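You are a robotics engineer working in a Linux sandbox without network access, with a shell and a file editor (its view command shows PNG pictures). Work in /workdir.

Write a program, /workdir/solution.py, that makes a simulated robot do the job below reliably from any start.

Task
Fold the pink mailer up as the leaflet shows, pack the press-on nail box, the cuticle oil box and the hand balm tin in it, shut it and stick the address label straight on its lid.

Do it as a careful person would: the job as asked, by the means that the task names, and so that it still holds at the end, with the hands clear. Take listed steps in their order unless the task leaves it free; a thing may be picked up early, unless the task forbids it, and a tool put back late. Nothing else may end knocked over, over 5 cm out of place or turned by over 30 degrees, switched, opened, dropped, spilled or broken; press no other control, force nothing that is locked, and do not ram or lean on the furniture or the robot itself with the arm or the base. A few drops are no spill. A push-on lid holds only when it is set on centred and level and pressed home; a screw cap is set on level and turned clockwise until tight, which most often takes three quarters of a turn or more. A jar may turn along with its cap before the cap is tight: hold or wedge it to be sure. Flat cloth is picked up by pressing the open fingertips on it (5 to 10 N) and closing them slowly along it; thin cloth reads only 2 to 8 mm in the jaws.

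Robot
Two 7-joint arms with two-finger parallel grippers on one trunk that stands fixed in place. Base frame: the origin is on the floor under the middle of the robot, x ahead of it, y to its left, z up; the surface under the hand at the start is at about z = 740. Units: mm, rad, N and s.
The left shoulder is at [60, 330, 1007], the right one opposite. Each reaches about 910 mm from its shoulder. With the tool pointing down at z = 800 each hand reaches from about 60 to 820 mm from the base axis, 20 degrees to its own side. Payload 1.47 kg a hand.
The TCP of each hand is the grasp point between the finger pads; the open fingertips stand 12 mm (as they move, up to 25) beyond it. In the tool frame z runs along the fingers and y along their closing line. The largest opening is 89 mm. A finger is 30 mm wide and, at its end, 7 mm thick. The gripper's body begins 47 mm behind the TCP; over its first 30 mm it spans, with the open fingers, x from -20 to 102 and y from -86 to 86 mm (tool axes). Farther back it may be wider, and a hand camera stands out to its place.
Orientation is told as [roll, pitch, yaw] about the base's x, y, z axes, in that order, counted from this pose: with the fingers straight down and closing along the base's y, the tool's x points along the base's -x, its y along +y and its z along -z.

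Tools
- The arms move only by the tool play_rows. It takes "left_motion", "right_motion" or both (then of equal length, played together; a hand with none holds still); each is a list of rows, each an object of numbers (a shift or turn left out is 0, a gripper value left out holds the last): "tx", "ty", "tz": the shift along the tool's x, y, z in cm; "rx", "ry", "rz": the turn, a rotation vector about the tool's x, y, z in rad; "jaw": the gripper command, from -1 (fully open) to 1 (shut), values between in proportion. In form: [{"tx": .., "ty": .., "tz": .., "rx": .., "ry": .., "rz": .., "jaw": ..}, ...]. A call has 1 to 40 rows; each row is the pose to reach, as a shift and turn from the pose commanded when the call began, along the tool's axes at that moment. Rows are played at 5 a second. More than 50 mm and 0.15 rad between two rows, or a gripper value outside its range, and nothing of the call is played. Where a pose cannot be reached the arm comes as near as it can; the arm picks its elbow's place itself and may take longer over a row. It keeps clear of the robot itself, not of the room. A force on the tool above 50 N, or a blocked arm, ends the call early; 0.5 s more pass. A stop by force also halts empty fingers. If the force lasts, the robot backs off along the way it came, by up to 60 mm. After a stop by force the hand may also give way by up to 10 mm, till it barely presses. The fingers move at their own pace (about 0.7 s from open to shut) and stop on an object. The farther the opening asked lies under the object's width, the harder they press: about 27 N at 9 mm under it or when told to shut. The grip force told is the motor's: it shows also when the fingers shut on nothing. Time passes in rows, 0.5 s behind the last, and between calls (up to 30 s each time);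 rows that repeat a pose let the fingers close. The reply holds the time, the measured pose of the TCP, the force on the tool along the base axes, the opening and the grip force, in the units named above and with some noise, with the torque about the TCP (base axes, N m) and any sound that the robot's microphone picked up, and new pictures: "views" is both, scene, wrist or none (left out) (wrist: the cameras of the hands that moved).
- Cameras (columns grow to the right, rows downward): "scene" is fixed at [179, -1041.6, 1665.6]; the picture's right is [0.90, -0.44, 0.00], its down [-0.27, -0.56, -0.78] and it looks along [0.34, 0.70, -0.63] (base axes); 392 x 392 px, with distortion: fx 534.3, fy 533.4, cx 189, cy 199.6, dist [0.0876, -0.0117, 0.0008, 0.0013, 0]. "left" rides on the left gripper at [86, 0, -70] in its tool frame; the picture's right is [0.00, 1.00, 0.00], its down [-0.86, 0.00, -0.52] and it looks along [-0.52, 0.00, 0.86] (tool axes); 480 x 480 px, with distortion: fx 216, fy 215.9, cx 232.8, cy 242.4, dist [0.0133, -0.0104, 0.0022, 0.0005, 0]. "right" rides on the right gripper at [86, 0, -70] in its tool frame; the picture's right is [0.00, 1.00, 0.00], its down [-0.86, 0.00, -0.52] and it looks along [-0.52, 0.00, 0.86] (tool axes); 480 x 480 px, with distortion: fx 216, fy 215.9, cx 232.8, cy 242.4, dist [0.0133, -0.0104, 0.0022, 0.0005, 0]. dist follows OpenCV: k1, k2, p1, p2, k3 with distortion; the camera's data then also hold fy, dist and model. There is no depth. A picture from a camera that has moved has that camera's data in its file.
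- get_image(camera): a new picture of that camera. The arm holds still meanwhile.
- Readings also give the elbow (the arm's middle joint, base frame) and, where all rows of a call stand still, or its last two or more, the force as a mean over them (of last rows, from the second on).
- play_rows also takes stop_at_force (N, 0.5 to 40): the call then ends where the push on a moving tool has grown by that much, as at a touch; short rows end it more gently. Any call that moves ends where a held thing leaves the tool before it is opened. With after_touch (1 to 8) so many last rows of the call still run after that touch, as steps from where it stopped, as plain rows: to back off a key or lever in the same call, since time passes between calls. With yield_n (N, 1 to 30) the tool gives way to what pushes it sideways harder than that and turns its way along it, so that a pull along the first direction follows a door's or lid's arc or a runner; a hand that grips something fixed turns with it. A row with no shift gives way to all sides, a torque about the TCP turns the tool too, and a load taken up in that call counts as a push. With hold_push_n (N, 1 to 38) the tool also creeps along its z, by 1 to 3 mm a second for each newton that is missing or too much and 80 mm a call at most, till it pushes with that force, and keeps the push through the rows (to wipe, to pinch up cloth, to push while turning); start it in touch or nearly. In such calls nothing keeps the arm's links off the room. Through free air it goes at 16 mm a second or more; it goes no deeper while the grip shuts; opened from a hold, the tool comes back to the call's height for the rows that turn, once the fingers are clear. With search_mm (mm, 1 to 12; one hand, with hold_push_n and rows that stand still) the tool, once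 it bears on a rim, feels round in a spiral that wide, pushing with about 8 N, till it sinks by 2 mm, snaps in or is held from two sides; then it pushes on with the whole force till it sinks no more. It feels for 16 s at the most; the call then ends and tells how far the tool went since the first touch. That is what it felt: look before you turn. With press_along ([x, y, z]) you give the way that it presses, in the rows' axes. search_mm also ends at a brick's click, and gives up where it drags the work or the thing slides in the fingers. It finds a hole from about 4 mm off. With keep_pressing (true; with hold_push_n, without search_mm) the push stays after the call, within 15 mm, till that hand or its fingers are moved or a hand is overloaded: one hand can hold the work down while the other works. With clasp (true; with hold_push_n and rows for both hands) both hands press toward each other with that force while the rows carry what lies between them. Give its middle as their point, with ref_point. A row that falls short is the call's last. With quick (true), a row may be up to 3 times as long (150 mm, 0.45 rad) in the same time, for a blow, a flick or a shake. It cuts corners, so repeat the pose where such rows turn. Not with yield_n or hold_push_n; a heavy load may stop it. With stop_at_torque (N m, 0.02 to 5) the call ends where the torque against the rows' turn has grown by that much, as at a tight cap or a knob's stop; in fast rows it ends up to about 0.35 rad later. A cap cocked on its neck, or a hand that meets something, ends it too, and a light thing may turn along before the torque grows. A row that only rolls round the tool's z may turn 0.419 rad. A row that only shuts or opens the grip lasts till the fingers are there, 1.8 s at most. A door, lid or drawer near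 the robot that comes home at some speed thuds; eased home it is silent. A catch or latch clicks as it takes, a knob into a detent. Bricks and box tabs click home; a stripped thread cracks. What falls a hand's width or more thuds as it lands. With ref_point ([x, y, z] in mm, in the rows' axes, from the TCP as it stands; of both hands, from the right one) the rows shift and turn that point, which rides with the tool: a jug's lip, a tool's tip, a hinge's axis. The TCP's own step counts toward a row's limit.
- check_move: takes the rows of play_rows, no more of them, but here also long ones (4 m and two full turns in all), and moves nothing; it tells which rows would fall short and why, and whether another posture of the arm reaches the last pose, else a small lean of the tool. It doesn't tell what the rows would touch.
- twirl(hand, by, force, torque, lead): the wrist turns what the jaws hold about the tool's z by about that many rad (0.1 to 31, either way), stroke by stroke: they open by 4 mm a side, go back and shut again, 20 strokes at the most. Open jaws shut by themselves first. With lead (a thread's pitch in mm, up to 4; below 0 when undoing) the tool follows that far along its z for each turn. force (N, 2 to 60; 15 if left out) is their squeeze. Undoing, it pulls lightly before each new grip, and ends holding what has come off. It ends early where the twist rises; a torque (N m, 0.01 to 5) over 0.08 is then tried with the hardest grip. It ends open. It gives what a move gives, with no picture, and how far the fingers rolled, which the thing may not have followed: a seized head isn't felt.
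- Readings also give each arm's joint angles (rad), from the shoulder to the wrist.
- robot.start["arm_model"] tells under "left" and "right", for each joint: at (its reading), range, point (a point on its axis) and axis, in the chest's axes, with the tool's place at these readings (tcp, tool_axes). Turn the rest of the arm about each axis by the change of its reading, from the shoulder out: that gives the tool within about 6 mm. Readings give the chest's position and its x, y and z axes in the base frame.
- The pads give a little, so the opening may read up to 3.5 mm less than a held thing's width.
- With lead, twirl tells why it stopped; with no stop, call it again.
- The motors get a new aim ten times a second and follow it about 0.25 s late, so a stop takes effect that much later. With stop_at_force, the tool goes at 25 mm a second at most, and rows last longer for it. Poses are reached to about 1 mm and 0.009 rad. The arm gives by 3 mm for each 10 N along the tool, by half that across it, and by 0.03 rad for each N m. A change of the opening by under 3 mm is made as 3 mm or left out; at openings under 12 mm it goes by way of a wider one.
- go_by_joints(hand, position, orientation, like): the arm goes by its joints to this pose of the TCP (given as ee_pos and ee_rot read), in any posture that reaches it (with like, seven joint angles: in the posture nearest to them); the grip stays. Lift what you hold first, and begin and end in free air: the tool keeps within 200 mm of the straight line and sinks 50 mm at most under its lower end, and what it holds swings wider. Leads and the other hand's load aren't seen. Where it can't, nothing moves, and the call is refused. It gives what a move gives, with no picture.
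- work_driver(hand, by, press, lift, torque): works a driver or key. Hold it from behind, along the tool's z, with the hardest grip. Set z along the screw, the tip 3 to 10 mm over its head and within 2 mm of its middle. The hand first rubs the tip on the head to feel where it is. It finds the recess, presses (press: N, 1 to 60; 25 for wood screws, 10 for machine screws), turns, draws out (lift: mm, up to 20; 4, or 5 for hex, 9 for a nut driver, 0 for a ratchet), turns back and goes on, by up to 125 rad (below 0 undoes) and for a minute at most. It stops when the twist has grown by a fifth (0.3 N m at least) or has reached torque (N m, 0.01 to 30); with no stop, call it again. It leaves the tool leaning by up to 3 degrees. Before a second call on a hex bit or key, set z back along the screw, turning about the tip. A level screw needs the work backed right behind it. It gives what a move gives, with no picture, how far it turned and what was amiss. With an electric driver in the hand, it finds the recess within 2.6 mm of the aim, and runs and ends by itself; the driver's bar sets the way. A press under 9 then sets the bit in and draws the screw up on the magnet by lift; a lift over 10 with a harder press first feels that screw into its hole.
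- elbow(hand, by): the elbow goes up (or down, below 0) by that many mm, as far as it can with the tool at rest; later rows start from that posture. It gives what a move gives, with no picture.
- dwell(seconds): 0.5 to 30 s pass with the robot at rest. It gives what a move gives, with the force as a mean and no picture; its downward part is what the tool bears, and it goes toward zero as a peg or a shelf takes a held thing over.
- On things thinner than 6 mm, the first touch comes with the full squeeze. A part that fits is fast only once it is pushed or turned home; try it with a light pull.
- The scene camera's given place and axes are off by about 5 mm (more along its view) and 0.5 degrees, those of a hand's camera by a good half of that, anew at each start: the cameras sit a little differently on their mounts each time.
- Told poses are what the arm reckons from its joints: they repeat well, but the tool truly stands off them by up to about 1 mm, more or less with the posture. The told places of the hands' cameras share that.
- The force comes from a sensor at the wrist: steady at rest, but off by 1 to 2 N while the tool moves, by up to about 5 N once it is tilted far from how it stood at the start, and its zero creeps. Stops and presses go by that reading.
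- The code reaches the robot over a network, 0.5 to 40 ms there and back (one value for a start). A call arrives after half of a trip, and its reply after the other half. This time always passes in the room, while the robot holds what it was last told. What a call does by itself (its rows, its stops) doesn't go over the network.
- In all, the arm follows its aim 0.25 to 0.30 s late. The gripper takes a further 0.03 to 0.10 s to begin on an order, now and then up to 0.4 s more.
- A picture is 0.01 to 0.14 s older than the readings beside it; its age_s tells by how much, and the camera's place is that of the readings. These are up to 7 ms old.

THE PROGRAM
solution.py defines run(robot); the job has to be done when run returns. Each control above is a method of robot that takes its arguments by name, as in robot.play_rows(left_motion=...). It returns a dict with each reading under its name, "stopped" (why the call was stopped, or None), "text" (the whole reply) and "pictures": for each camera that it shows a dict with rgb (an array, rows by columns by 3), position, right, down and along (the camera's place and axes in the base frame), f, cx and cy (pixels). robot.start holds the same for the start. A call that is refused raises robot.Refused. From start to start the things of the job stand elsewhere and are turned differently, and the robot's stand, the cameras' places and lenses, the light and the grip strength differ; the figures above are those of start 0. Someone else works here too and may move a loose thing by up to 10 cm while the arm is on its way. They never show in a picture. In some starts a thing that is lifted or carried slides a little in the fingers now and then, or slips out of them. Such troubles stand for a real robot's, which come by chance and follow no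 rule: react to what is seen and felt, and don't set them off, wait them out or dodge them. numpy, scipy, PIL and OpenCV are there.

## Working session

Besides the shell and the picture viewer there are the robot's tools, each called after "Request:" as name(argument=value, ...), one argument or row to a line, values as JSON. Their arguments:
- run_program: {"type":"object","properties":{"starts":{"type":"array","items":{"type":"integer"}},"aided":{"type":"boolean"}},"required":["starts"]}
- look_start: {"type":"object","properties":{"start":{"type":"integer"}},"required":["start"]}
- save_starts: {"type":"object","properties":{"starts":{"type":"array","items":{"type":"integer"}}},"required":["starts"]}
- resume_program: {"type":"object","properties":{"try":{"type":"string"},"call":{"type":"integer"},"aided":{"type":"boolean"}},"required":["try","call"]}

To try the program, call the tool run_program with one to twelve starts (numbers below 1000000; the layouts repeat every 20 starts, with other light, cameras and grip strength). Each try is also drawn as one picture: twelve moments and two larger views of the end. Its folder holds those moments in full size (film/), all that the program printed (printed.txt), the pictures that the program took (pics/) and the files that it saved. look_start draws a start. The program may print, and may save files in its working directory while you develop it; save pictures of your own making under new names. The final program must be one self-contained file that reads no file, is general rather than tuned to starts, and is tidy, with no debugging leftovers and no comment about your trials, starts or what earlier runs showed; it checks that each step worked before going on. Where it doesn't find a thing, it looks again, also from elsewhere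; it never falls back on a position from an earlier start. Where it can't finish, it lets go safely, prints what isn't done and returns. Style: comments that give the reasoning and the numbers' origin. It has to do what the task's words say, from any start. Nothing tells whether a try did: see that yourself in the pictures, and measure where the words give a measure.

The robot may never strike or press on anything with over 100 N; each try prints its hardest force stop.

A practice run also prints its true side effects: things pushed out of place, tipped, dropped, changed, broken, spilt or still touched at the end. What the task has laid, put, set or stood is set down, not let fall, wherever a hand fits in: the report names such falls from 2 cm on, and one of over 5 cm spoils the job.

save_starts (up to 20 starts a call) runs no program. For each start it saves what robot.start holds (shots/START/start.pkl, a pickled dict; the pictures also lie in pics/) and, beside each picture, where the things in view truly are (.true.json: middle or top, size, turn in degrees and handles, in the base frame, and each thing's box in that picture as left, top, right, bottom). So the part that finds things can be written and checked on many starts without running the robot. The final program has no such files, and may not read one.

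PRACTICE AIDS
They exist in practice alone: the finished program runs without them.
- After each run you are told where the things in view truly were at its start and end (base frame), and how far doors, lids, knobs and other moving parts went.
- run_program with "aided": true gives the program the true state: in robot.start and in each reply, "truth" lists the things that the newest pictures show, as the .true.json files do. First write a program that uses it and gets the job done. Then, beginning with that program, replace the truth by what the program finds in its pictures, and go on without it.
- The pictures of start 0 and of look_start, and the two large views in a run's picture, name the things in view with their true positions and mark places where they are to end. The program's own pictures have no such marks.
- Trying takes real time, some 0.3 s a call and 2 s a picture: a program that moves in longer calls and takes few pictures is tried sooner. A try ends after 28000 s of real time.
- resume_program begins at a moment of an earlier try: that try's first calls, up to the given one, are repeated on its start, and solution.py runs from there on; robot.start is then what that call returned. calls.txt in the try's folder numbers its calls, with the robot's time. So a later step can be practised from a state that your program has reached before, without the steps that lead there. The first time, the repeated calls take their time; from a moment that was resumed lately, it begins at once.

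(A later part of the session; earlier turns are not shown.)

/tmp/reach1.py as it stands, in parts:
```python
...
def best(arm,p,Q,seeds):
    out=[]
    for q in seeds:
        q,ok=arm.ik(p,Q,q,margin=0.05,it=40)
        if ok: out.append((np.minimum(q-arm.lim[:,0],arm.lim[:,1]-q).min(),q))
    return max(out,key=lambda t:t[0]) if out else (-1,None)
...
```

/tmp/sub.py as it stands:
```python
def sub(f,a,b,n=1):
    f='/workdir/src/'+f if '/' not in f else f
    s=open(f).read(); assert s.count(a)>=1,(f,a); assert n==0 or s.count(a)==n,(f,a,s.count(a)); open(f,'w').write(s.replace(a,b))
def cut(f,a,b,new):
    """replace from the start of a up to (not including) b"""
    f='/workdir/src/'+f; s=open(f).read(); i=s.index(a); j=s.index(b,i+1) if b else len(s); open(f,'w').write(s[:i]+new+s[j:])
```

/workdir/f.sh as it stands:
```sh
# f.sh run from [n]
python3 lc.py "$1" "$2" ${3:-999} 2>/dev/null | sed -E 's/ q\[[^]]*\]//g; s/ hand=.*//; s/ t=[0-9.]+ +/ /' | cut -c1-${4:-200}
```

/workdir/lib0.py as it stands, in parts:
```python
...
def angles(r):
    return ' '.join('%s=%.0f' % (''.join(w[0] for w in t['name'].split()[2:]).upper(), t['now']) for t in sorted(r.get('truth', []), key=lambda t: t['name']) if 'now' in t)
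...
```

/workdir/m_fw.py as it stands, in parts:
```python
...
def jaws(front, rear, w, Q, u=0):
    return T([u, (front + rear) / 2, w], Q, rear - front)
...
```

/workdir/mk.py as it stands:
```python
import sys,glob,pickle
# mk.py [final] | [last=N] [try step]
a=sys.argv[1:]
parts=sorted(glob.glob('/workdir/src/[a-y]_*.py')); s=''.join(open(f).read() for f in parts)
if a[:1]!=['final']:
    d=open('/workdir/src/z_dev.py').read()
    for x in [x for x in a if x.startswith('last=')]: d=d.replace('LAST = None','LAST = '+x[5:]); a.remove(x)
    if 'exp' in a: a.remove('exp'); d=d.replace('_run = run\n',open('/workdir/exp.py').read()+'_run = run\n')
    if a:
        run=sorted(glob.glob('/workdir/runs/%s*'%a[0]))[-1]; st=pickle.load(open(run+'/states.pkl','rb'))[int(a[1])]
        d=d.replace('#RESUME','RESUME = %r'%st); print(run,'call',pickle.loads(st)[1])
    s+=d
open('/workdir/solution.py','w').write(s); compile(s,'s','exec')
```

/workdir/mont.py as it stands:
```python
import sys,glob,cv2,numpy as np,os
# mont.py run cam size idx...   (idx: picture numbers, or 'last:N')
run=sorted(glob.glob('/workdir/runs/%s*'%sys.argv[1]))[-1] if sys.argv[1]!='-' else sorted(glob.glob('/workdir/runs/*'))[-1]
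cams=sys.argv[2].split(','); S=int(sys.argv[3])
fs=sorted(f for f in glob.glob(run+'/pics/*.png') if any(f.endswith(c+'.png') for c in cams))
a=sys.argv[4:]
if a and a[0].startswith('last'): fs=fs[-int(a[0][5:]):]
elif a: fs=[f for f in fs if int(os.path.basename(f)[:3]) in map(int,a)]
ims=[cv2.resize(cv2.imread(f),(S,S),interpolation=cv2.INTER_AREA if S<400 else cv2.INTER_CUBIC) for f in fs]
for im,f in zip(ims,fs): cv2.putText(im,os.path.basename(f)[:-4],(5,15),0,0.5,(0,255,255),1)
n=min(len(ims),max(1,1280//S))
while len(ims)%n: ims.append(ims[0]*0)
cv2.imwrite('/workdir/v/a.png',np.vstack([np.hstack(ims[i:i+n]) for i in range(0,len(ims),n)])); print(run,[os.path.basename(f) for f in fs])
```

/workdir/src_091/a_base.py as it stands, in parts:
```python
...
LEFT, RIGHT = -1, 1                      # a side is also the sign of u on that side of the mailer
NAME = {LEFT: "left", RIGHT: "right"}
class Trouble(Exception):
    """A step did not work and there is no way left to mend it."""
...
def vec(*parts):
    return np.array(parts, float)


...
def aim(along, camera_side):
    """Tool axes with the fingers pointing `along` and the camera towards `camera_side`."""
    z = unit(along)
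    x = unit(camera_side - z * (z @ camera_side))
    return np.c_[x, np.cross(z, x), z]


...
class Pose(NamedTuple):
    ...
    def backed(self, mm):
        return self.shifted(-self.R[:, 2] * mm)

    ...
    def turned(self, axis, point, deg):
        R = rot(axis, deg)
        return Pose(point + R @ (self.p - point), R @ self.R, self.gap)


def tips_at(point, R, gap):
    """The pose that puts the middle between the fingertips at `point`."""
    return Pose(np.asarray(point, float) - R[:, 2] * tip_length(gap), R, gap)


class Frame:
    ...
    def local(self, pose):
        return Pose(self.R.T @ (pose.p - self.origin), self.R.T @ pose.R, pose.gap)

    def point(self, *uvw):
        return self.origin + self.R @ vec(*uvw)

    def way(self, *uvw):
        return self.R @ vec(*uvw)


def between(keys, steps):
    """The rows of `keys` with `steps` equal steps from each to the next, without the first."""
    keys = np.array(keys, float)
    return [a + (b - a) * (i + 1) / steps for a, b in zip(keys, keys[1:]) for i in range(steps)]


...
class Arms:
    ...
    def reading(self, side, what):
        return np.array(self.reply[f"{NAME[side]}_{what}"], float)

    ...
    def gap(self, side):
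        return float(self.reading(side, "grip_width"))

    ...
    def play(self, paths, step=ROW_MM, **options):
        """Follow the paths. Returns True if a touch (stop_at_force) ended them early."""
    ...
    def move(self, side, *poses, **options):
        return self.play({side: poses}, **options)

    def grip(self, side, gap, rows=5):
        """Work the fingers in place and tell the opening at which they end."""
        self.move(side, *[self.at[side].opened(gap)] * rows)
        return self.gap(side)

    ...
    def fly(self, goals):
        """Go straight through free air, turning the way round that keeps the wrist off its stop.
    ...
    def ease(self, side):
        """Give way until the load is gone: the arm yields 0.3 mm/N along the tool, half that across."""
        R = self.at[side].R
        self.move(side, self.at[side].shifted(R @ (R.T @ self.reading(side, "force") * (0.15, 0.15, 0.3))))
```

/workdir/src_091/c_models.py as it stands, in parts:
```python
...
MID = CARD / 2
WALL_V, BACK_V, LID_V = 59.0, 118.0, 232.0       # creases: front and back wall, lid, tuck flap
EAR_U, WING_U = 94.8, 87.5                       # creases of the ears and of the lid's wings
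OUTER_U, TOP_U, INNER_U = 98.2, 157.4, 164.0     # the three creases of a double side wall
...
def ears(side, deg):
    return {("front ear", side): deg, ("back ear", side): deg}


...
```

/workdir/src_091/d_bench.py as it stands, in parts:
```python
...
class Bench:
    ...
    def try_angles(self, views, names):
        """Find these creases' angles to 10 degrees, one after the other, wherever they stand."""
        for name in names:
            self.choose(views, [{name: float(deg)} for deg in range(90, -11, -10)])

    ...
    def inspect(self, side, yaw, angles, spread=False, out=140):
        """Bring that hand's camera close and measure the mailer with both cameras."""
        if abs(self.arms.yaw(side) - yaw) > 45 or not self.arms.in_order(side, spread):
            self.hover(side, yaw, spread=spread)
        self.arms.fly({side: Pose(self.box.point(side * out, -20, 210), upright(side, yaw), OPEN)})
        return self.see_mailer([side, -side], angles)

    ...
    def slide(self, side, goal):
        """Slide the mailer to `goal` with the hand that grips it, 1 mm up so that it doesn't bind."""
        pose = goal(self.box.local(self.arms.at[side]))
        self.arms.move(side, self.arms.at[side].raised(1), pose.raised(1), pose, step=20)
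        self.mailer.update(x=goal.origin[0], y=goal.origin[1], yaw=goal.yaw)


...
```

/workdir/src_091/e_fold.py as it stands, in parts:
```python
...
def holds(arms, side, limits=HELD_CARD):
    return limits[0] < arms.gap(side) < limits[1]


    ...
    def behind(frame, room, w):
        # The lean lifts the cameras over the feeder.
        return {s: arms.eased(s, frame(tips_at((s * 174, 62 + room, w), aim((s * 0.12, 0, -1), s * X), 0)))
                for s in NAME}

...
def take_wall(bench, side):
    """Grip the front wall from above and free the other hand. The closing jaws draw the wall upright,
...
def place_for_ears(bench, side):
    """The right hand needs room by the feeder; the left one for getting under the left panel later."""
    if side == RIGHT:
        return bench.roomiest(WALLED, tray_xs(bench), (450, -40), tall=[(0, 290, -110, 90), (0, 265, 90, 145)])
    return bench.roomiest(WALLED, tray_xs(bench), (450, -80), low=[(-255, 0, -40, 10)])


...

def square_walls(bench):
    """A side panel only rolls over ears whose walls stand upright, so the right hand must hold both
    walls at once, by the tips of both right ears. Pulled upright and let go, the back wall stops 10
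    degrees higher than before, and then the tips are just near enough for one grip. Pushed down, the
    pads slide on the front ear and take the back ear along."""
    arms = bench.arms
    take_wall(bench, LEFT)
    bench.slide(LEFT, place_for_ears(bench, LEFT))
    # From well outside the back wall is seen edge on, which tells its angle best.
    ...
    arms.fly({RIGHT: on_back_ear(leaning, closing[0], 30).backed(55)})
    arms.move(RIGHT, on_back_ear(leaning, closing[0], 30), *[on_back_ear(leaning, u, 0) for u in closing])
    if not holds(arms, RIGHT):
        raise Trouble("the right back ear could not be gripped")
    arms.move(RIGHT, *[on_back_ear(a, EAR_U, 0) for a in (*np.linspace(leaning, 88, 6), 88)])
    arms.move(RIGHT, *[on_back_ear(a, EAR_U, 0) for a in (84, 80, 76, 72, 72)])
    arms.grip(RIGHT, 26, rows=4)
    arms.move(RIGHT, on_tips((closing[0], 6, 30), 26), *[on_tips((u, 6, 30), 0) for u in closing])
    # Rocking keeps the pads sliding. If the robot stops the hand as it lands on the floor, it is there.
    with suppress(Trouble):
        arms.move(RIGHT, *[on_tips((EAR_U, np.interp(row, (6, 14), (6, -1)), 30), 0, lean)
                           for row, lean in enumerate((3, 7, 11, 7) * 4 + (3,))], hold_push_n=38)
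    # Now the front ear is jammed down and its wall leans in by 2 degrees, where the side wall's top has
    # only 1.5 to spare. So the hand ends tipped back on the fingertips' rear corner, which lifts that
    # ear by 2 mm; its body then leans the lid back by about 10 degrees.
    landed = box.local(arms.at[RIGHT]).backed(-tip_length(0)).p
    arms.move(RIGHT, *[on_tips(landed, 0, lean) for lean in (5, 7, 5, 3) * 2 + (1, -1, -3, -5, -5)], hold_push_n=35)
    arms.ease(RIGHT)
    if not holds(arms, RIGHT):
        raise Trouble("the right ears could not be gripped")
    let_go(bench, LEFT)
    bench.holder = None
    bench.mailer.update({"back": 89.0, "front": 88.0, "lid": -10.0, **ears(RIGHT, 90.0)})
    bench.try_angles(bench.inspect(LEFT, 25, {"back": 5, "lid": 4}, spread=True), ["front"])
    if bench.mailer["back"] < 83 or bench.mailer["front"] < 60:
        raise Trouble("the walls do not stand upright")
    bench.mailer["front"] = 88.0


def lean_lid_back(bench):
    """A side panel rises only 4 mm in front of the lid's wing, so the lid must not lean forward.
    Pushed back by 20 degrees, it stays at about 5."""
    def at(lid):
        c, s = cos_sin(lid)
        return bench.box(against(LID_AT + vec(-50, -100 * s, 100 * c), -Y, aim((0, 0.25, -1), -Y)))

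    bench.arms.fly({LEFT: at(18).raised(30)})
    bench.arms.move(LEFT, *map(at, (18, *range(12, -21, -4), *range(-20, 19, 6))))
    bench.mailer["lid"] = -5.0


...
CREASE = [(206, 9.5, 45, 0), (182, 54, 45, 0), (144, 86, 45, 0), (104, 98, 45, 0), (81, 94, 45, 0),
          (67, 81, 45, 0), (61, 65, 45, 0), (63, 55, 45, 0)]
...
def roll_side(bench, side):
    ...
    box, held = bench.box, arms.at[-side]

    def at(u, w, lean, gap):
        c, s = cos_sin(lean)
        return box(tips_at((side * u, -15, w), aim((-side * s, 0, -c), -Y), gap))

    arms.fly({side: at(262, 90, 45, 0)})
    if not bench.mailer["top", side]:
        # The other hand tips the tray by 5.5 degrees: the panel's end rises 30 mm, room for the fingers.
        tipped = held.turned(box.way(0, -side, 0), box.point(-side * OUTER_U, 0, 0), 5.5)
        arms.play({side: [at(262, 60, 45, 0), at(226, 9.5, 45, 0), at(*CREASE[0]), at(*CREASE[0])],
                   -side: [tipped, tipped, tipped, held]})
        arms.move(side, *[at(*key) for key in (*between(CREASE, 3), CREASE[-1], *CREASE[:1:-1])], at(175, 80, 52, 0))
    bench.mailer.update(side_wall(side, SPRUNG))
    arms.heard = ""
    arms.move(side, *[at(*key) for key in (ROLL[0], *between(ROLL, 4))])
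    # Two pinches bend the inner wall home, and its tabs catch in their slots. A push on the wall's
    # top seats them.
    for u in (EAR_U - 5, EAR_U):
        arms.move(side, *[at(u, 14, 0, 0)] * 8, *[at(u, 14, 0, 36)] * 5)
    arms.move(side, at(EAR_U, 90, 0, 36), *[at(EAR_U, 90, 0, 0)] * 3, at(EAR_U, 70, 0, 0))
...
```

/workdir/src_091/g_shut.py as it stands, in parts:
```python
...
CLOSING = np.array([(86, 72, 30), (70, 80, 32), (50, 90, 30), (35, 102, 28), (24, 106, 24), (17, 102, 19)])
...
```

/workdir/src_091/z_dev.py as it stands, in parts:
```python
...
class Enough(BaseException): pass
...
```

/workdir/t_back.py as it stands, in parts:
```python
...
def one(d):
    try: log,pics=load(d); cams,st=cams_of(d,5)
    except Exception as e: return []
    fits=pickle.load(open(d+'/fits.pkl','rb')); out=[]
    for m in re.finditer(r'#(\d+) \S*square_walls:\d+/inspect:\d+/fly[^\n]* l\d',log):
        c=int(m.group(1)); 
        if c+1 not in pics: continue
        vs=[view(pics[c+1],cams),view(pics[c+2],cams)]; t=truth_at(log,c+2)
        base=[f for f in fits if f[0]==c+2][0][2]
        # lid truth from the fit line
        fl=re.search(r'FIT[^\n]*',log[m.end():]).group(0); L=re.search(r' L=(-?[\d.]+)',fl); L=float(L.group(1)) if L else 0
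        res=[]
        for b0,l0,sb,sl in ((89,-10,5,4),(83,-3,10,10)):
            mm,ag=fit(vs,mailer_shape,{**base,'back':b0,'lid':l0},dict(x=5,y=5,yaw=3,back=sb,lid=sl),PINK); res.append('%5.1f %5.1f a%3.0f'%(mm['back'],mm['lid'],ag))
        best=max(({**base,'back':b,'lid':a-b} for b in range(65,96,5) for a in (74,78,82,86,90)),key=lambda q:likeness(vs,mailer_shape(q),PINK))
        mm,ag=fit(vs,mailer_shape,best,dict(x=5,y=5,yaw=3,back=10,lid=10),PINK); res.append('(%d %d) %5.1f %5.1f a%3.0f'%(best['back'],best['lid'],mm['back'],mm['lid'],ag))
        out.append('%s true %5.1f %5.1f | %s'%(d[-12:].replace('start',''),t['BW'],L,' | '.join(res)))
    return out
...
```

```bash
cd /workdir; sh f.sh 092_167 "==== STEP 6" 40 260 | grep -v TRUTH; grep TRUTH runs/092_start167/log.txt | cut -c1-150; grep -A2 "^#14[5-9]\|^#15" runs/092_start167/log.txt | grep "^      l" | cut -c1-200; python3 mont.py 092_start167 right 420 last:6
```

```text
==== STEP 6 roll the right side wall call 139
ROOM [420.8  40.  740.2]
#140 slide:803 l8   |l[405 134 794] F[0 0 1] w9.6/22 |r[427 -160 848] F[0 0 0] w30.0/0 T FW=87.7 LBE=89.5 LFE=89.5 LIW=100.3 LOW=89.7 LWT=80.1 (421 40 742 -90 0)
#141 roll_side:1792/inspect/fly r4   |r[401 -99 951] F[-1 0 0] w88.8/0 T BW=87.2 L=-1.7
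FIT pink mailer agree 402 like 0.99 [0.99, 0.98] x=421.2 y=40.9 yaw=-89.9 back=86.2 lid=-1.3 front=87.3 ERR [0.2 0.9 0.1]
#144 roll_side:1797/fly r7   |r[407 -238 848] F[0 0 1] w0.0/17 T BW=87.3
#145 roll_side:1800 r3l3   |l[405 140 794] F[0 0 0] w9.6/22 |r[407 -220 767] F[0 0 0] w0.0/16 T (421 41 750 -90 5)
#147 roll_side:1800 r4l4   |l[405 135 794] F[0 0 0] w9.6/22 T BW=87.4 LOW=89.8 (421 41 742 -90 0)
#149 roll_side:1800 r4l4   |l[405 140 794] F[1 0 0] w9.6/22 T LOW=89.7 (421 41 750 -90 5)
#151 roll_side:1800 r4l4   T (421 42 754 -90 7)
#153 roll_side:1800 r4l4   |l[405 145 794] F[1 0 0] w9.6/22 T (421 43 759 -90 10)
#155 roll_side:1800 r4l4   |l[405 135 794] F[0 0 0] w9.6/22 T LBE=89.6 LFE=89.6 LOW=90.0 (421 41 742 -90 0)

TRUTH [('pink mailer', [421.0, 41.0, 750.0], 5), ('press-on nail box', [443.0, 340.0, 748.0], 0), ('pink mailer inside', None, None), ('cuticle oil bo
TRUTH [('pink mailer', [421.0, 41.0, 742.0], 0), ('press-on nail box', [443.0, 340.0, 748.0], 0), ('pink mailer inside', None, None), ('cuticle oil bo
TRUTH [('pink mailer', [421.0, 41.0, 750.0], 5), ('press-on nail box', [443.0, 340.0, 748.0], 0), ('pink mailer inside', None, None), ('cuticle oil bo
TRUTH [('pink mailer', [421.0, 42.0, 754.0], 7), ('press-on nail box', [443.0, 340.0, 748.0], 0), ('pink mailer inside', None, None), ('cuticle oil bo
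TRUTH [('pink mailer', [421.0, 43.0, 759.0], 10), ('press-on nail box', [443.0, 340.0, 748.0], 0), ('pink mailer inside', None, None), ('cuticle oil b
TRUTH [('pink mailer', [421.0, 41.0, 742.0], 0), ('press-on nail box', [443.0, 340.0, 748.0], 0), ('pink mailer inside', None, None), ('cuticle oil bo
      l [405 140 794] F[0 0 0] w9.6/22 q[ -61   54   86  141  -66   56 -108] r [ 407 -220  767] F[0 0 0] w0.0/16 q[ -96   84   71  147  -62   44 -151]
      l [405 135 794] F[0 0 0] w9.6/22 q[ -55   52   85  138  -65   59 -105] r [ 407 -221  767] F[0 0 0] w0.0/16 q[ -96   83   71  147  -61   44 -152]
      l [405 140 794] F[1 0 0] w9.6/22 q[ -61   54   86  141  -66   56 -108] r [ 408 -221  767] F[0 0 0] w0.0/16 q[ -96   83   71  147  -62   44 -151]
      l [405 142 794] F[0 0 0] w9.6/22 q[ -63   56   86  142  -66   54 -109] r [ 408 -220  767] F[0 0 0] w0.0/16 q[ -96   83   71  147  -61   43 -152]
      l [405 145 794] F[1 0 0] w9.6/22 q[ -66   57   86  143  -67   52 -111] r [ 408 -221  767] F[0 0 0] w0.0/16 q[ -96   83   71  147  -61   44 -152]
      l [405 135 794] F[0 0 0] w9.6/22 q[ -55   51   85  138  -64   59 -106] r [ 407 -220  767] F[0 0 0] w0.0/17 q[ -96   82   71  147  -61   43 -152]
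/workdir/runs/092_start167 ['177_right.png', '179_right.png', '181_right.png', '183_right.png', '185_right.png', '187_right.png']
```

View /workdir/v/a.png

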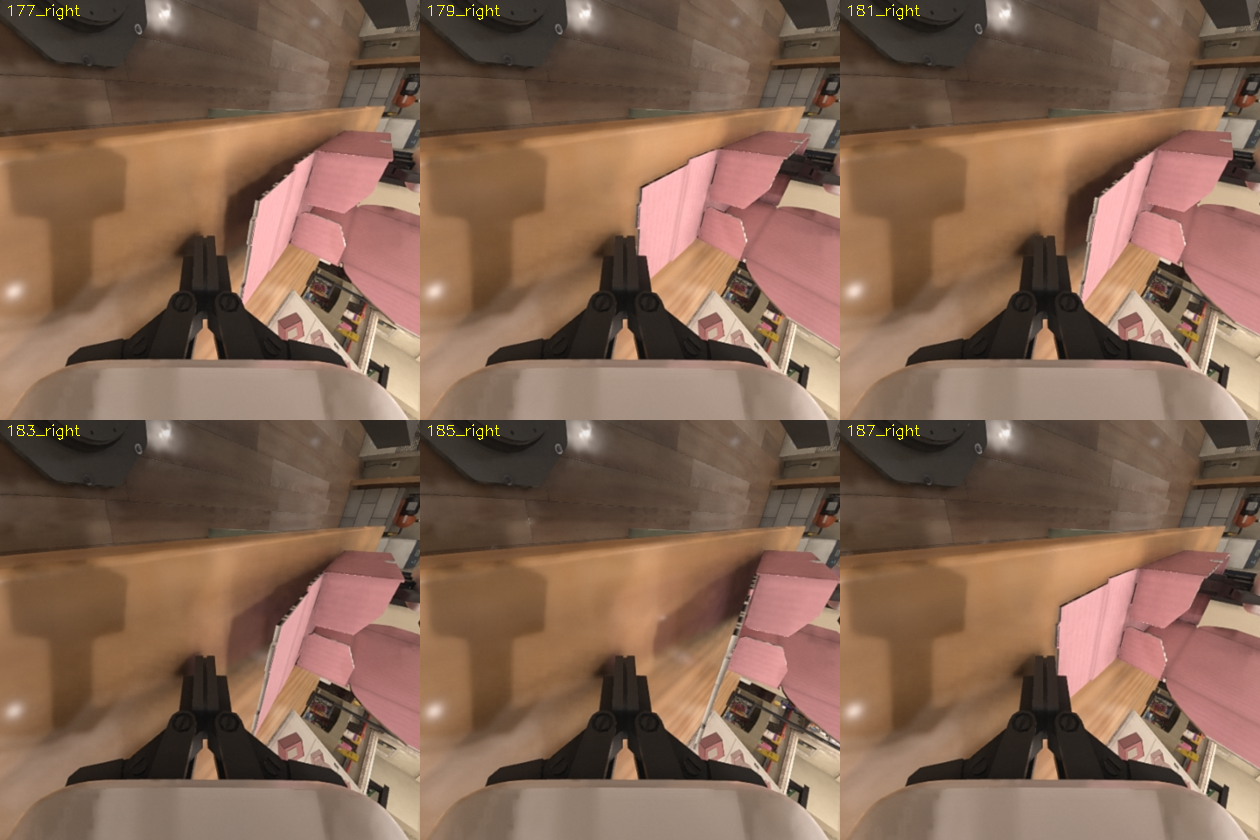

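```bash
cd /workdir; cat > /tmp/e.py <<'E'
exec(open('/tmp/sub.py').read())
cut('e_fold.py','def square_walls(bench):','    # Rocking keeps the pads sliding.','''CLOSING = np.linspace(EAR_U + 3, EAR_U, 5)       # a free ear stands out a little; the jaws bring it in


def pull_back_wall(bench, side, *angles):
    """Grip the back wall by one ear, swing it through these angles and open the jaws."""
    arms, leaning = bench.arms, bench.mailer["back"]

    def on_ear(wall, u, gap):
        pose = tips_at((side * u, 22, 22), aim((0, 0.3, -1), -Y), gap)
        return bench.box(pose.turned(X, vec(0, WALL_V, MID), wall - 90))

    astride = on_ear(leaning, CLOSING[0], 30)
    arms.fly({side: astride.backed(55)})
    arms.move(side, astride, *[on_ear(leaning, u, 0) for u in CLOSING])
    if not holds(arms, side):
        raise Trouble(f"the {NAME[side]} back ear could not be gripped")
    arms.move(side, *[on_ear(wall, EAR_U, 0) for wall in (*np.linspace(leaning, angles[0], 6), *angles)])
    arms.grip(side, 26, rows=4)


def square_walls(bench):
    """A side panel only rolls over ears whose walls stand upright, so the right hand must hold both
    walls at once, by the tips of both right ears. Pulled upright and let go, the back wall stops 10
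    degrees higher than before, and then the tips are just near enough for one grip. Pushed down, the
    pads slide on the front ear and take the back ear along."""
    arms = bench.arms
    take_wall(bench, LEFT)
    bench.slide(LEFT, place_for_ears(bench, LEFT))
    # From well outside the back wall is seen edge on, which tells its angle best.
    bench.inspect(RIGHT, 25, {"back": 5, "lid": 4, "front": 4}, spread=True, out=235)
    box = bench.box

    def on_tips(tips, gap, lean=3):
        return box(tips_at(tips, aim((0, np.tan(np.radians(lean)), -1), -Y), gap))

    pull_back_wall(bench, RIGHT, 88, 84, 80, 76, 72, 72)
    arms.move(RIGHT, on_tips((CLOSING[0], 6, 30), 26), *[on_tips((u, 6, 30), 0) for u in CLOSING])
''')
cut('e_fold.py','''    bench.mailer.update({"back": 89.0, "front": 88.0''','def lean_lid_back','''    # A weak grip lets the back ear lag behind. Then the free hand pulls the wall up by its other ear.
    for attempt in range(3):
        bench.mailer.update({"back": 83.0, "front": 88.0, "lid": -3.0, **ears(RIGHT, 90.0)})
        bench.try_angles(bench.inspect(LEFT, 25, {"back": 20, "lid": 20}, spread=True), ["front"])
        if bench.mailer["front"] < 60:
            break
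        bench.mailer["front"] = 88.0
        if bench.mailer["back"] > 86.5 - 2 * attempt:
            return
        pull_back_wall(bench, LEFT, 92, 92)
        arms.move(LEFT, arms.at[LEFT].backed(70))
    raise Trouble("the walls do not stand upright")


''')
cut('e_fold.py','''        # The other hand tips the tray by 5.5''','''        arms.move(side, *[at(*key) for key in (*between(CREASE, 3)''','''        # The other hand tips the tray by 6.5 degrees: the panel's end rises 33 mm, and the fingers need
        # 24. If they touch it all the same, the tray is tipped further.
        for tilt in (6.5, 10, 13):
            tipped = held.turned(box.way(0, -side, 0), box.point(-side * OUTER_U, 0, 0), tilt)
            arms.play({side: [at(240, 9.5, 45, 0)], -side: [tipped]})
            if not arms.move(side, at(*CREASE[0]), step=3, stop_at_force=4):
                break
        else:
            raise Trouble(f"the fingers did not get under the {NAME[side]} panel")
        arms.move(-side, held)
''')
E
python3 /tmp/e.py; sed -i 's/((89,-10,5,4),(83,-3,10,10))/((83,-3,10,10),(83,-3,20,20))/' t_back.py; python3 t_back.py 091 082; python3 mk.py last=7 091_start170 5
```

```text
082_142 true  90.4 -13.1 |  88.8 -10.8 a492 |  89.7 -12.5 a513 | (90 -12)  90.0 -13.1 a501
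082_144 true  90.8 -13.4 |  88.9 -11.0 a504 |  90.4 -14.0 a534 | (90 -12)  90.3 -14.0 a516
091_167 true  83.0   0.0 |  81.4  -0.6 a540 |  81.3  -0.3 a534 | (80 2)  81.0   0.2 a531
091_170 true  75.0   6.8 |  76.3   4.7 a492 |  75.4   5.9 a489 | (75 7)  75.2   6.3 a495
091_170 true  75.3   5.9 |  76.8   2.3 a333 |  76.0   3.5 a339 | (75 7)  75.5   4.4 a333
091_170 true  86.1  -6.1 |  84.5  -4.5 a300 |  85.2  -5.3 a285 | (85 -3)  84.8  -4.8 a297
091_175 true  90.7 -15.5 |  88.6 -12.3 a510 |  90.0 -15.5 a504 | (90 -16)  90.3 -16.1 a504
091_176 true  90.4 -13.5 |  88.6 -11.2 a579 |  89.7 -13.5 a573 | (90 -16)  90.1 -14.5 a573
/workdir/runs/091_start170 call 102
```

Request:
resume_program(
  try="091_start170",
  call=102,
  aided=true,
)

```text
start 170: the program ran to its end; ended at 188 s after 4 calls; force stops 0; side effects: nail mailer front is still touched; picture: runs/093_start170/film.png
truly, at the start (base frame, mm): pink mailer middle [592.0, -117.0, 741.0], turned -112.0 degrees; press-on nail box middle [588.0, 176.0, 748.0], turned -103.0 degrees; pink mailer inside top [596.0, -119.0, 743.0], turned -112.0 degrees; cuticle oil box middle [664.0, 184.0, 750.0], turned -82.0 degrees; hand balm tin middle [737.0, 144.0, 749.0], turned -86.0 degrees; address label middle [656.0, -427.0, 815.0], turned -103.0 degrees; pink mailer right front ear middle [466.0, -197.0, 741.0], turned to -0.0 degrees (shut 90.0, open 0.0); pink mailer right wall top middle [532.0, -266.0, 741.0], turned to 0.0 degrees (shut 90.0, open 0.0); pink mailer right outer wall middle [544.0, -236.0, 741.0], turned to -0.0 degrees (shut 90.0, open 0.0); pink mailer right inner wall middle [520.0, -296.0, 741.0], turned to 0.0 degrees (shut 90.0, open 0.0); pink mailer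 front wall middle [510.0, -84.0, 741.0], turned to 0.0 degrees (shut 90.0, open 0.0); pink mailer left front ear middle [557.0, 28.0, 741.0], turned to -0.0 degrees (shut 90.0, open 0.0); pink mailer right back ear middle [627.0, -262.0, 741.0], turned to 0.0 degrees (shut 90.0, open 0.0); pink mailer back wall middle [674.0, -150.0, 741.0], turned to -0.0 degrees (shut 90.0, open 0.0); pink mailer left outer wall middle [640.0, 2.0, 741.0], turned to -0.0 degrees (shut 90.0, open 0.0); pink mailer left wall top middle [652.0, 32.0, 741.0], turned to 0.0 degrees (shut 90.0, open 0.0)
truly, at the end (base frame, mm): pink mailer middle [495.0, -105.0, 743.0], turned -90.0 degrees; press-on nail box middle [588.0, 176.0, 748.0], turned -103.0 degrees; pink mailer inside top [499.0, -105.0, 744.0], turned -90.0 degrees; cuticle oil box middle [664.0, 184.0, 750.0], turned -82.0 degrees; hand balm tin middle [737.0, 144.0, 749.0], turned -86.0 degrees; address label middle [656.0, -427.0, 815.0], turned -103.0 degrees; pink mailer front wall middle [436.0, -105.0, 773.0], turned to 88.1 degrees (shut 90.0, open 0.0); pink mailer left front ear middle [462.0, -8.0, 773.0], turned to 84.0 degrees (shut 90.0, open 0.0); pink mailer left outer wall middle [496.0, 23.0, 743.0], turned to 0.2 degrees (shut 90.0, open 0.0); pink mailer left back ear middle [550.0, -7.0, 779.0], turned to 81.3 degrees (shut 90.0, open 0.0); pink mailer right front ear middle [461.0, -203.0, 773.0], turned to 84.2 degrees (shut 90.0, open 0.0); pink mailer back wall middle [571.0, -106.0, 766.0], turned to 56.2 degrees (shut 90.0, open 0.0); pink mailer left wall top middle [496.0, 56.0, 743.0], turned to -0.0 degrees (shut 90.0, open 0.0); pink mailer left inner wall middle [496.0, 88.0, 743.0],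 turned to 0.0 degrees (shut 90.0, open 0.0); pink mailer right back ear middle [549.0, -204.0, 780.0], turned to 83.4 degrees (shut 90.0, open 0.0); pink mailer right outer wall middle [495.0, -233.0, 743.0], turned to 0.4 degrees (shut 90.0, open 0.0)
truly, parts that move: pink mailer right front ear turns from 90 (shut) to 0 (open) degrees: -0 at the start, -0 to 84.3 on the way, 84.2 at the end; pink mailer right wall top turns from 90 (shut) to 0 (open) degrees: 0 at the start, 0 to 0 on the way, -0 at the end; pink mailer right outer wall turns from 90 (shut) to 0 (open) degrees: -0 at the start, -0.1 to 0.7 on the way, 0.4 at the end; pink mailer right inner wall turns from 90 (shut) to 0 (open) degrees: 0 at the start, 0 to 0 on the way, -0 at the end; pink mailer front wall turns from 90 (shut) to 0 (open) degrees: 0 at the start, -22.7 to 90.6 on the way, 88.1 at the end; pink mailer left front ear turns from 90 (shut) to 0 (open) degrees: -0 at the start, -0 to 84.1 on the way, 84 at the end; pink mailer right back ear turns from 90 (shut) to 0 (open) degrees: 0 at the start, 0 to 83.4 on the way, 83.4 at the end; pink mailer back wall turns from 90 (shut) to 0 (open) degrees: -0 at the start, -0 to 136.1 on the way, 56.2 at the end
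CRASH 2)
    ~~~~~~~~~~~~~~^^^^^^^^^^^^^^^^^^^^^^^^^^^^^^^^^^^^^^
  File "solution.py", line 1087, in pull_back_wall
    astride = on_ear(leaning, CLOSING[0], 30)
  File "solution.py", line 1084, in on_ear
    pose = tips_at((side * u, 22, 22), aim((0, 0.3, -1), -Y), gap)
  File "solution.py", line 103, in tips_at
    return Pose(np.asarray(point, float) - R[:, 2] * tip_length(gap), R, gap)
                ~~~~~~~~~~^^^^^^^^^^^^^^
ValueError: setting an array element with a sequence. The requested array has an inhomogeneous shape after 1 dimensions. The detected shape was (3,) + inhomogeneous part.
```

```bash
cd /workdir; sed -i 's/CLOSING = np.linspace(EAR_U + 3, EAR_U, 5)       #/ONTO_EAR = np.linspace(EAR_U + 3, EAR_U, 5)      #/; s/CLOSING/ONTO_EAR/g' src/e_fold.py; cat >> mk.py <<'E'
import ast,collections
names=collections.Counter()
for n in ast.parse(''.join(open(f).read() for f in parts)).body:
    if isinstance(n,(ast.FunctionDef,ast.ClassDef)): names[n.name]+=1
    elif isinstance(n,ast.Assign):
        for t in n.targets:
            for x in ast.walk(t):
                if isinstance(x,ast.Name): names[x.id]+=1
d=[k for k,v in names.items() if v>1]
if d: print('DUPLICATE',d)
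E
python3 mk.py last=7 091_start170 5
```

```text
/workdir/runs/091_start170 call 102
```

Request:
resume_program(
  try="091_start170",
  call=102,
  aided=true,
)

```text
start 170: the program ran to its end; ended at 408 s after 121 calls; force stops 0; side effects: nail mailer right side is still touched; nail mailer right inner is still touched; picture: runs/094_start170/film.png
truly, at the start (base frame, mm): pink mailer middle [592.0, -117.0, 741.0], turned -112.0 degrees; press-on nail box middle [588.0, 176.0, 748.0], turned -103.0 degrees; pink mailer inside top [596.0, -119.0, 743.0], turned -112.0 degrees; cuticle oil box middle [664.0, 184.0, 750.0], turned -82.0 degrees; hand balm tin middle [737.0, 144.0, 749.0], turned -86.0 degrees; address label middle [656.0, -427.0, 815.0], turned -103.0 degrees; pink mailer right front ear middle [466.0, -197.0, 741.0], turned to -0.0 degrees (shut 90.0, open 0.0); pink mailer right wall top middle [532.0, -266.0, 741.0], turned to 0.0 degrees (shut 90.0, open 0.0); pink mailer right outer wall middle [544.0, -236.0, 741.0], turned to -0.0 degrees (shut 90.0, open 0.0); pink mailer right inner wall middle [520.0, -296.0, 741.0], turned to 0.0 degrees (shut 90.0, open 0.0); pink mailer front wall middle [510.0, -84.0, 741.0], turned to 0.0 degrees (shut 90.0, open 0.0); pink mailer left front ear middle [557.0, 28.0, 741.0], turned to -0.0 degrees (shut 90.0, open 0.0); pink mailer right back ear middle [627.0, -262.0, 741.0], turned to 0.0 degrees (shut 90.0, open 0.0); pink mailer back wall middle [674.0, -150.0, 741.0], turned to -0.0 degrees (shut 90.0, open 0.0); pink mailer left outer wall middle [640.0, 2.0, 741.0], turned to -0.0 degrees (shut 90.0, open 0.0); pink mailer left wall top middle [652.0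, 32.0, 741.0], turned to 0.0 degrees (shut 90.0, open 0.0)
truly, at the end (base frame, mm): pink mailer middle [495.0, 24.0, 742.0], turned -89.0 degrees; press-on nail box middle [588.0, 176.0, 748.0], turned -103.0 degrees; pink mailer inside top [499.0, 24.0, 743.0], turned -89.0 degrees; cuticle oil box middle [664.0, 184.0, 750.0], turned -82.0 degrees; hand balm tin middle [737.0, 144.0, 749.0], turned -86.0 degrees; address label middle [656.0, -427.0, 815.0], turned -103.0 degrees; pink mailer right wall top middle [496.0, -71.0, 801.0], turned to 86.6 degrees (shut 90.0, open 0.0); pink mailer right inner wall middle [496.0, -68.0, 772.0], turned to 93.9 degrees (shut 90.0, open 0.0); pink mailer right outer wall middle [496.0, -74.0, 771.0], turned to 89.6 degrees (shut 90.0, open 0.0); pink mailer right front ear middle [463.0, -71.0, 770.0], turned to 89.5 degrees (shut 90.0, open 0.0); pink mailer right back ear middle [530.0, -71.0, 770.0], turned to 89.5 degrees (shut 90.0, open 0.0); pink mailer left wall top middle [494.0, 119.0, 801.0], turned to 85.5 degrees (shut 90.0, open 0.0); pink mailer left lid wing middle [557.0, 134.0, 859.0], turned to 0.1 degrees (shut 90.0, open 0.0); pink mailer right lid wing middle [559.0, -84.0, 859.0], turned to -0.4 degrees (shut 90.0, open 0.0); pink mailer front wall middle [436.0, 24.0, 771.0], turned to 89.2 degrees (shut 90.0, open 0.0); pink mailer left inner wall middle [494.0, 116.0, 772.0], turned to 93.8 degrees (shut 90.0, open 0.0)
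truly, parts that move: pink mailer right front ear turns from 90 (shut) to 0 (open) degrees: -0 at the start, -0 to 91.4 on the way, 89.5 at the end; pink mailer right wall top turns from 90 (shut) to 0 (open) degrees: 0 at the start, 0 to 98.4 on the way, 86.6 at the end; pink mailer right outer wall turns from 90 (shut) to 0 (open) degrees: -0 at the start, -0 to 90.4 on the way, 89.6 at the end; pink mailer right inner wall turns from 90 (shut) to 0 (open) degrees: 0 at the start, 0 to 100.9 on the way, 93.9 at the end; pink mailer front wall turns from 90 (shut) to 0 (open) degrees: 0 at the start, 0 to 91.1 on the way, 89.2 at the end; pink mailer left front ear turns from 90 (shut) to 0 (open) degrees: -0 at the start, -0 to 90.1 on the way, 89.5 at the end; pink mailer right back ear turns from 90 (shut) to 0 (open) degrees: 0 at the start, 0 to 91.2 on the way, 89.5 at the end; pink mailer back wall turns from 90 (shut) to 0 (open) degrees: -0 at the start, -0 to 88.7 on the way, 87.3 at the end
TROUBLE in 5 call 142
Could not roll the left side wall: the walls do not stand upright.
ENOUGH
```

```bash
cd /workdir; sh f.sh 094_170 "==== STEP 5" 70 200
```

```text
==== STEP 5 roll the left side wall call 102
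ROOM [ 493.7 -105.   740.4]
#103 slide:803 l3   |l[436 -64 800] F[1 0 1] w3.2/21 |r[475 -327 951] F[0 0 0] w88.7/0 T BW=56.2 FW=87.9 LBE=81.3 LFE=84.0 RBE=83.4 RFE=84.2 (495 -106 743 -90 1)
#104 square_walls:1105/inspect/fly r1   |r[473 -340 950] F[-1 0 0] w88.7/0 T BW=56.3 FW=88.1 (495 -105 743 -90 1)
FIT pink mailer agree 411 like 0.99 [0.98, 1.0] x=494.0 y=-105.2 yaw=-90.1 back=55.1 lid=6.3 front=88.8 ERR [-1.  -0.2 -0.1]
#107 pull_back_wall:1088/fly r5   |r[560 -203 856] F[-1 0 0] w30.4/0 T BW=56.4 L=6.8
#108 pull_back_wall:1089 r7   |r[542 -200 803] F[-1 0 0] w2.9/21 T BW=56.3 FW=88.2 RBE=89.9
#109 pull_back_wall:1092 r12   |r[524 -200 797] F[-1 -2 0] w2.9/21 T BW=73.4 FW=88.3 RBE=90.2
#110 pull_back_wall:1093/grip r4   |r[524 -200 797] F[-1 0 0] w26.1/0 T BW=68.5 FW=88.1 RBE=83.5 (495 -106 743 -90 1)
#111 square_walls:1112 r6   |r[499 -200 795] F[0 -1 0] w3.2/21 T BW=68.0 FW=88.0 RBE=90.4 RFE=90.4
#112 square_walls:1115 r17 push=38  |l[436 -63 798] F[3 0 -3] w3.2/21 |r[503 -197 768] F[-1 -4 34] w2.9/21 T BW=77.8 FW=91.0 RBE=91.0 RFE=91.4 (495 -103 742 -89 0)
#113 square_walls:1121 r13 push=35  |r[506 -196 768] F[-8 -4 38] w2.9/21 T BW=78.0 FW=88.7 RBE=91.1 (496 -103 742 -89 1)
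#114 ease:299 r1   |l[434 -64 799] F[-1 3 -1] w3.2/21 |r[505 -198 768] F[3 0 12] w2.9/20 T BW=77.7 FW=88.3 RBE=91.0 RFE=91.2 (495 -104 743 -89 1)
#115 let_go:933/grip l4   |l[436 -64 799] F[1 0 0] w24.9/0 T BW=77.4 FW=87.8 RBE=90.8 RFE=91.0 (495 -104 741 -90 0)
#116 let_go:934 l2   |l[436 -41 865] F[1 0 0] w24.9/0 T FW=87.7 (494 -104 741 -90 0)
#117 square_walls:1130/inspect/hover/fly l6   |l[464 185 995] F[1 0 -1] w88.7/0 T L=6.7
#118 square_walls:1130/inspect/hover/turn:274 go_by_joints 
#119 square_walls:1130/inspect/fly l4   |l[474 36 950] F[0 0 0] w88.7/0 T FW=87.6
FIT pink mailer agree 444 like 0.99 [0.99, 0.98] x=493.5 y=-103.1 yaw=-89.2 back=78.4 lid=5.1 ERR [-0.5  0.9  0.8]
#122 pull_back_wall:1088/fly l4   |l[511 -4 849] F[0 0 0] w29.6/0
#123 pull_back_wall:1089 l7   |l[516 -7 793] F[-2 -1 0] w3.2/21 T LBE=90.2 RBE=90.7 (493 -103 741 -89 0)
#124 pull_back_wall:1092 l8   |l[510 -7 790] F[4 -1 7] w3.2/21 T LBE=90.6 RBE=90.6 RFE=90.8
#125 pull_back_wall:1093/grip l4   |l[509 -8 790] F[0 0 -1] w26.1/0 T LBE=81.5 RBE=90.7 (493 -103 742 -89 0)
#126 square_walls:1137 l2   |l[483 -8 851] F[0 0 -1] w26.1/0 T BW=79.8
#127 square_walls:1130/inspect/fly l4   |l[471 36 950] F[0 0 0] w88.4/0 T FW=87.7 L=5.2
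FIT pink mailer agree 420 like 0.98 [0.99, 0.98] x=492.0 y=-101.7 yaw=-88.9 back=81.4 lid=3.1 ERR [-1.   1.3  0.1]
#130 pull_back_wall:1088/fly l4   |l[504 -4 846] F[0 0 0] w29.6/0
#131 pull_back_wall:1089 l7   |l[512 -7 791] F[-1 -1 -1] w3.2/21 |r[503 -196 768] F[1 3 13] w2.9/21 T LBE=90.8 RBE=90.6 RFE=90.7 (493 -102 741 -90 0)
#132 pull_back_wall:1092 l8   |l[506 -7 789] F[2 0 6] w2.9/21 T LBE=91.0 (493 -102 741 -89 0)
#133 pull_back_wall:1093/grip l4   |l[506 -7 789] F[0 0 -1] w26.1/0 T LBE=81.5 (493 -102 742 -89 0)
#134 square_walls:1137 l2   |l[481 -8 850] F[0 0 -1] w26.1/0 T BW=81.1 (493 -102 741 -89 0)
#135 square_walls:1130/inspect/fly l4   |l[469 38 951] F[0 0 -1] w88.4/0 T L=2.8 (493 -102 742 -89 0)
FIT pink mailer agree 426 like 0.98 [0.99, 0.98] x=492.0 y=-101.2 yaw=-88.9 back=82.0 lid=1.7 ERR [-1.   0.8  0.1]
#138 pull_back_wall:1088/fly l4   |l[503 -3 847] F[0 0 -2] w29.9/0
#139 pull_back_wall:1089 l7   |l[511 -6 792] F[-2 -1 -1] w3.2/21 T LBE=90.2 LFE=83.9 RBE=90.5 RFE=90.8 (492 -102 742 -89 0)
#140 pull_back_wall:1092 l8   |l[507 -6 790] F[3 -1 6] w3.2/21 T LBE=90.4 RFE=90.7 (492 -102 741 -89 0)
#141 pull_back_wall:1093/grip l4   |l[507 -6 790] F[0 0 -1] w26.1/0 T LBE=81.5 RFE=90.6 (492 -102 742 -89 0)
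#142 square_walls:1137 l2   |l[481 -6 851] F[0 -1 -1] w26.1/0 T BW=81.7 (492 -102 741 -89 0)
TROUBLE the walls do not stand upright
#145 clear_hands:762/grip l4   |l[482 -6 851] F[0 0 -1] w48.1/0 T (492 -102 742 -89 0)
#146 clear_hands:763 l2   |l[459 -7 917] F[0 0 -1] w48.1/0 T BW=81.6 FW=87.6 L=1.6 (492 -102 741 -89 0)
#147 clear_hands:764/hover/fly l5   |l[456 189 996] F[0 0 0] w88.7/0 T L=1.7 (492 -102 742 -89 0)
#148 clear_hands:764/hover/turn:274 go_by_joints 
#149 clear_hands:762/grip r4   |r[503 -196 769] F[-2 -1 3] w24.9/0 T BW=69.1 FW=40.2 LBE=81.4 L=5.3 RBE=83.5 RFE=84.2 (493 -101 741 -90 0)
#150 clear_hands:763 r2   |r[507 -201 830] F[0 -1 0] w24.9/0 T (493 -101 742 -90 0)
#151 clear_hands:764/hover/fly r6   |r[469 -391 996] F[-1 0 0] w88.4/0
#152 clear_hands:764/hover/turn:274 go_by_joints 
SEARCH pink mailer score 0.78 moved [-3.  0.] ERR [-4.  -0.2  1.1] ([493.0, -101.0, 742.0], 0)
SEARCH pink mailer score 0.80 moved [-3.  0.] ERR [-4.  -0.2  1.1] ([493.0, -101.0, 742.0], 0)
SEARCH pink mailer score 0.78 moved [-3.  0.] ERR [-4.  -0.2  1.1] ([493.0, -101.0, 742.0], 0)
SEARCH pink mailer score 0.80 moved [-3.  0.] ERR [-4.  -0.2  1.1] ([493.0, -101.0, 742.0], 0)
FIT pink mailer agree 879 like 0.98 [0.98, 0.98] x=491.5 y=-100.8 yaw=-89.5 front=38.2 back=69.0 lid=5.7 ERR [-1.5  0.2  0.5]
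==== STEP 5 roll the left side wall call 156
#157 take_wall:900/inspect/fly l4   |l[470 39 950] F[0 0 0] w88.7/0
FIT pink mailer agree 843 like 0.99 [0.99, 0.98] x=492.0 y=-100.3 yaw=-89.5 front=38.8 ERR [-1.   0.7  0.5]
#160 take_wall:904/fly l4   |l[401 -44 829] F[0 0 0] w69.9/0
#161 take_wall:905 l11   |l[433 -61 800] F[1 -1 1] w3.2/13 T BW=66.9 FW=88.5 L=5.5 RBE=83.4 RFE=84.1 (493 -101 742 -89 1)
#162 set_down:890 l10 stop_at_force=3 !! stopped in row 3 (left hand): touch T FW=89.1 (493 -101 742 -89 0)
#163 ease:299 l1   T FW=89.0
ROOM [ 493.7 -100.   740.4]
#164 slide:803 l3   T BW=66.8 FW=89.2 (495 -101 742 -90 0)
#165 square_walls:1105/inspect/hover/fly r1   |r[463 -390 995] F[-1 0 0] w88.4/0 T FW=89.0
#166 square_walls:1105/inspect/hover/turn:274 go_by_joints 
#167 square_walls:1105/inspect/fly r2   |r[473 -335 950] F[-1 0 0] w88.4/0 T FW=89.0
FIT pink mailer agree 408 like 0.99 [0.98, 1.0] x=493.5 y=-100.2 yaw=-89.8 back=67.1 lid=4.0 front=88.7 ERR [-1.5  0.8  0.2]
#170 pull_back_wall:1088/fly r4   |r[535 -199 854] F[-1 0 0] w29.6/0 T BW=66.3 FW=89.1 L=5.7
#171 pull_back_wall:1089 r7   |r[530 -196 799] F[-1 -1 1] w2.9/21 T BW=65.6 FW=88.9 RBE=89.9
#172 pull_back_wall:1092 r12   |r[525 -195 797] F[-1 -1 0] w2.9/22 T BW=70.6 FW=89.0 RBE=90.2 (495 -100 742 -90 0)
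#173 pull_back_wall:1093/grip r4   |r[524 -195 797] F[-1 0 0] w26.1/0 T BW=69.0 RBE=83.5 (495 -101 742 -90 0)
#174 square_walls:1112 r6   |r[499 -195 795] F[-2 -2 3] w3.2/21 T BW=68.4 RBE=90.3 RFE=90.3
```

```bash
cd /workdir; sh f.sh 094_170 "#174" 14 200; cat > exp.py <<'E'
def square_walls(bench):
    arms = bench.arms
    take_wall(bench, LEFT)
    bench.slide(LEFT, place_for_ears(bench, LEFT))
    bench.inspect(RIGHT, 25, {"back": 5, "lid": 4, "front": 4}, spread=True, out=235)
    box = bench.box
    def on_tips(tips, gap, lean=3):
        return box(tips_at(tips, aim((0, np.tan(np.radians(lean)), -1), -Y), gap))
    def T(): return '%.1f/%.1f' % (DEV.truth['pink mailer back wall']['now'], DEV.truth['pink mailer front wall']['now'])
    pull_back_wall(bench, RIGHT, 88, 84, 80, 76, 72, 72)
    rock, still = (3, 7, 11, 7) * 4 + (3,), (3,) * 17
    for name, du, v0, w0, leans, v1 in (('base', 0, 6, 30, rock, -1), ('still', 0, 6, 30, still, -1), ('v8', 0, 8, 30, rock, -1), ('v8still', 0, 8, 30, still, -1), ('u+2', 2, 6, 30, rock, -1), ('u-2', -2, 6, 30, rock, -1),
                                        ('v9stay', 0, 9, 30, rock, 9), ('v6stay', 0, 6, 30, rock, 6), ('w22', 0, 6, 22, rock, -1), ('w36', 0, 6, 36, rock, -1), ('base', 0, 6, 30, rock, -1)):
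        arms.move(RIGHT, on_tips((ONTO_EAR[0] + du, v0, w0), 26), *[on_tips((u + du, v0, w0), 0) for u in ONTO_EAR])
        a = T()
        with suppress(Trouble):
            arms.move(RIGHT, *[on_tips((EAR_U + du, np.interp(row, (6, 14), (v0, v1)), w0), 0, lean) for row, lean in enumerate(leans)], hold_push_n=38)
        print(name, a, T(), 'w %.0f' % box.local(arms.at[RIGHT]).backed(-25).p[2], arms.reading(RIGHT, 'force').round(), arms.gap(RIGHT))
        arms.ease(RIGHT); arms.grip(RIGHT, 26, rows=4)
    raise Enough()
E
python3 mk.py exp 091_start170 5
```

```text
#174 square_walls:1112 r6   |l[435 -61 799] F[1 0 1] w3.2/12 |r[499 -195 795] F[-2 -2 3] w3.2/21 T BW=68.4 FW=89.0 LFE=83.9 RBE=90.3 RFE=90.3 (495 -101 742 -90 0)
#175 square_walls:1115 r17 push=38  |r[502 -193 768] F[-3 -3 32] w3.2/21 T BW=88.7 FW=91.1 LBE=81.3 RBE=91.1 RFE=91.3 (494 -99 742 -89 0)
#176 square_walls:1121 r13 push=35  |l[434 -60 799] F[0 3 -1] w3.2/13 |r[505 -192 768] F[-7 -5 36] w2.9/21 T BW=88.4 FW=88.8 RBE=91.2 RFE=91.4 (495 -99 742 -89 0)
#177 ease:299 r1   |r[504 -194 768] F[3 1 11] w3.2/21 T BW=88.0 FW=88.4 RBE=91.0 RFE=91.1
#178 let_go:933/grip l4   |l[434 -60 800] F[0 0 0] w24.9/0 T BW=87.6 FW=87.9 RBE=90.9 RFE=91.0 (494 -100 742 -89 0)
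#179 let_go:934 l2   |l[435 -36 864] F[1 0 0] w24.9/0 T BW=87.5 FW=87.8
#180 square_walls:1130/inspect/hover/fly l6   |l[463 189 995] F[0 0 0] w88.7/0 T BW=87.4 FW=87.7 L=-9.2 RBE=90.8 RFE=90.9
#181 square_walls:1130/inspect/hover/turn:274 go_by_joints 
#182 square_walls:1130/inspect/fly l4   |l[474 40 950] F[0 0 0] w88.7/0 T FW=87.6 RBE=90.7 RFE=90.8
FIT pink mailer agree 426 like 0.99 [0.99, 0.98] x=493.4 y=-98.2 yaw=-89.1 back=87.5 lid=-6.5 ERR [-0.6  1.8 -0.1]
#185 lean_lid_back:1148/fly l4   |l[501 -48 949] F[0 0 -1] w0.0/19
#186 lean_lid_back:1149 l17   |l[505 -48 921] F[0 0 -1] w0.0/19 T BW=87.2 L=-9.4 RBE=90.4 RFE=90.3 (495 -99 742 -90 0)
#187 roll_side:1165/inspect/fly l4   |l[472 42 950] F[0 1 0] w88.7/0 T FW=87.5 L=-9.3 RBE=90.3 (495 -99 741 -90 0)
FIT pink mailer agree 420 like 0.98 [0.99, 0.97] x=493.4 y=-95.0 yaw=-89.4 back=86.3 lid=-6.4 front=87.9 ERR [-1.6  4.   0.6]
/workdir/runs/091_start170 call 102
```

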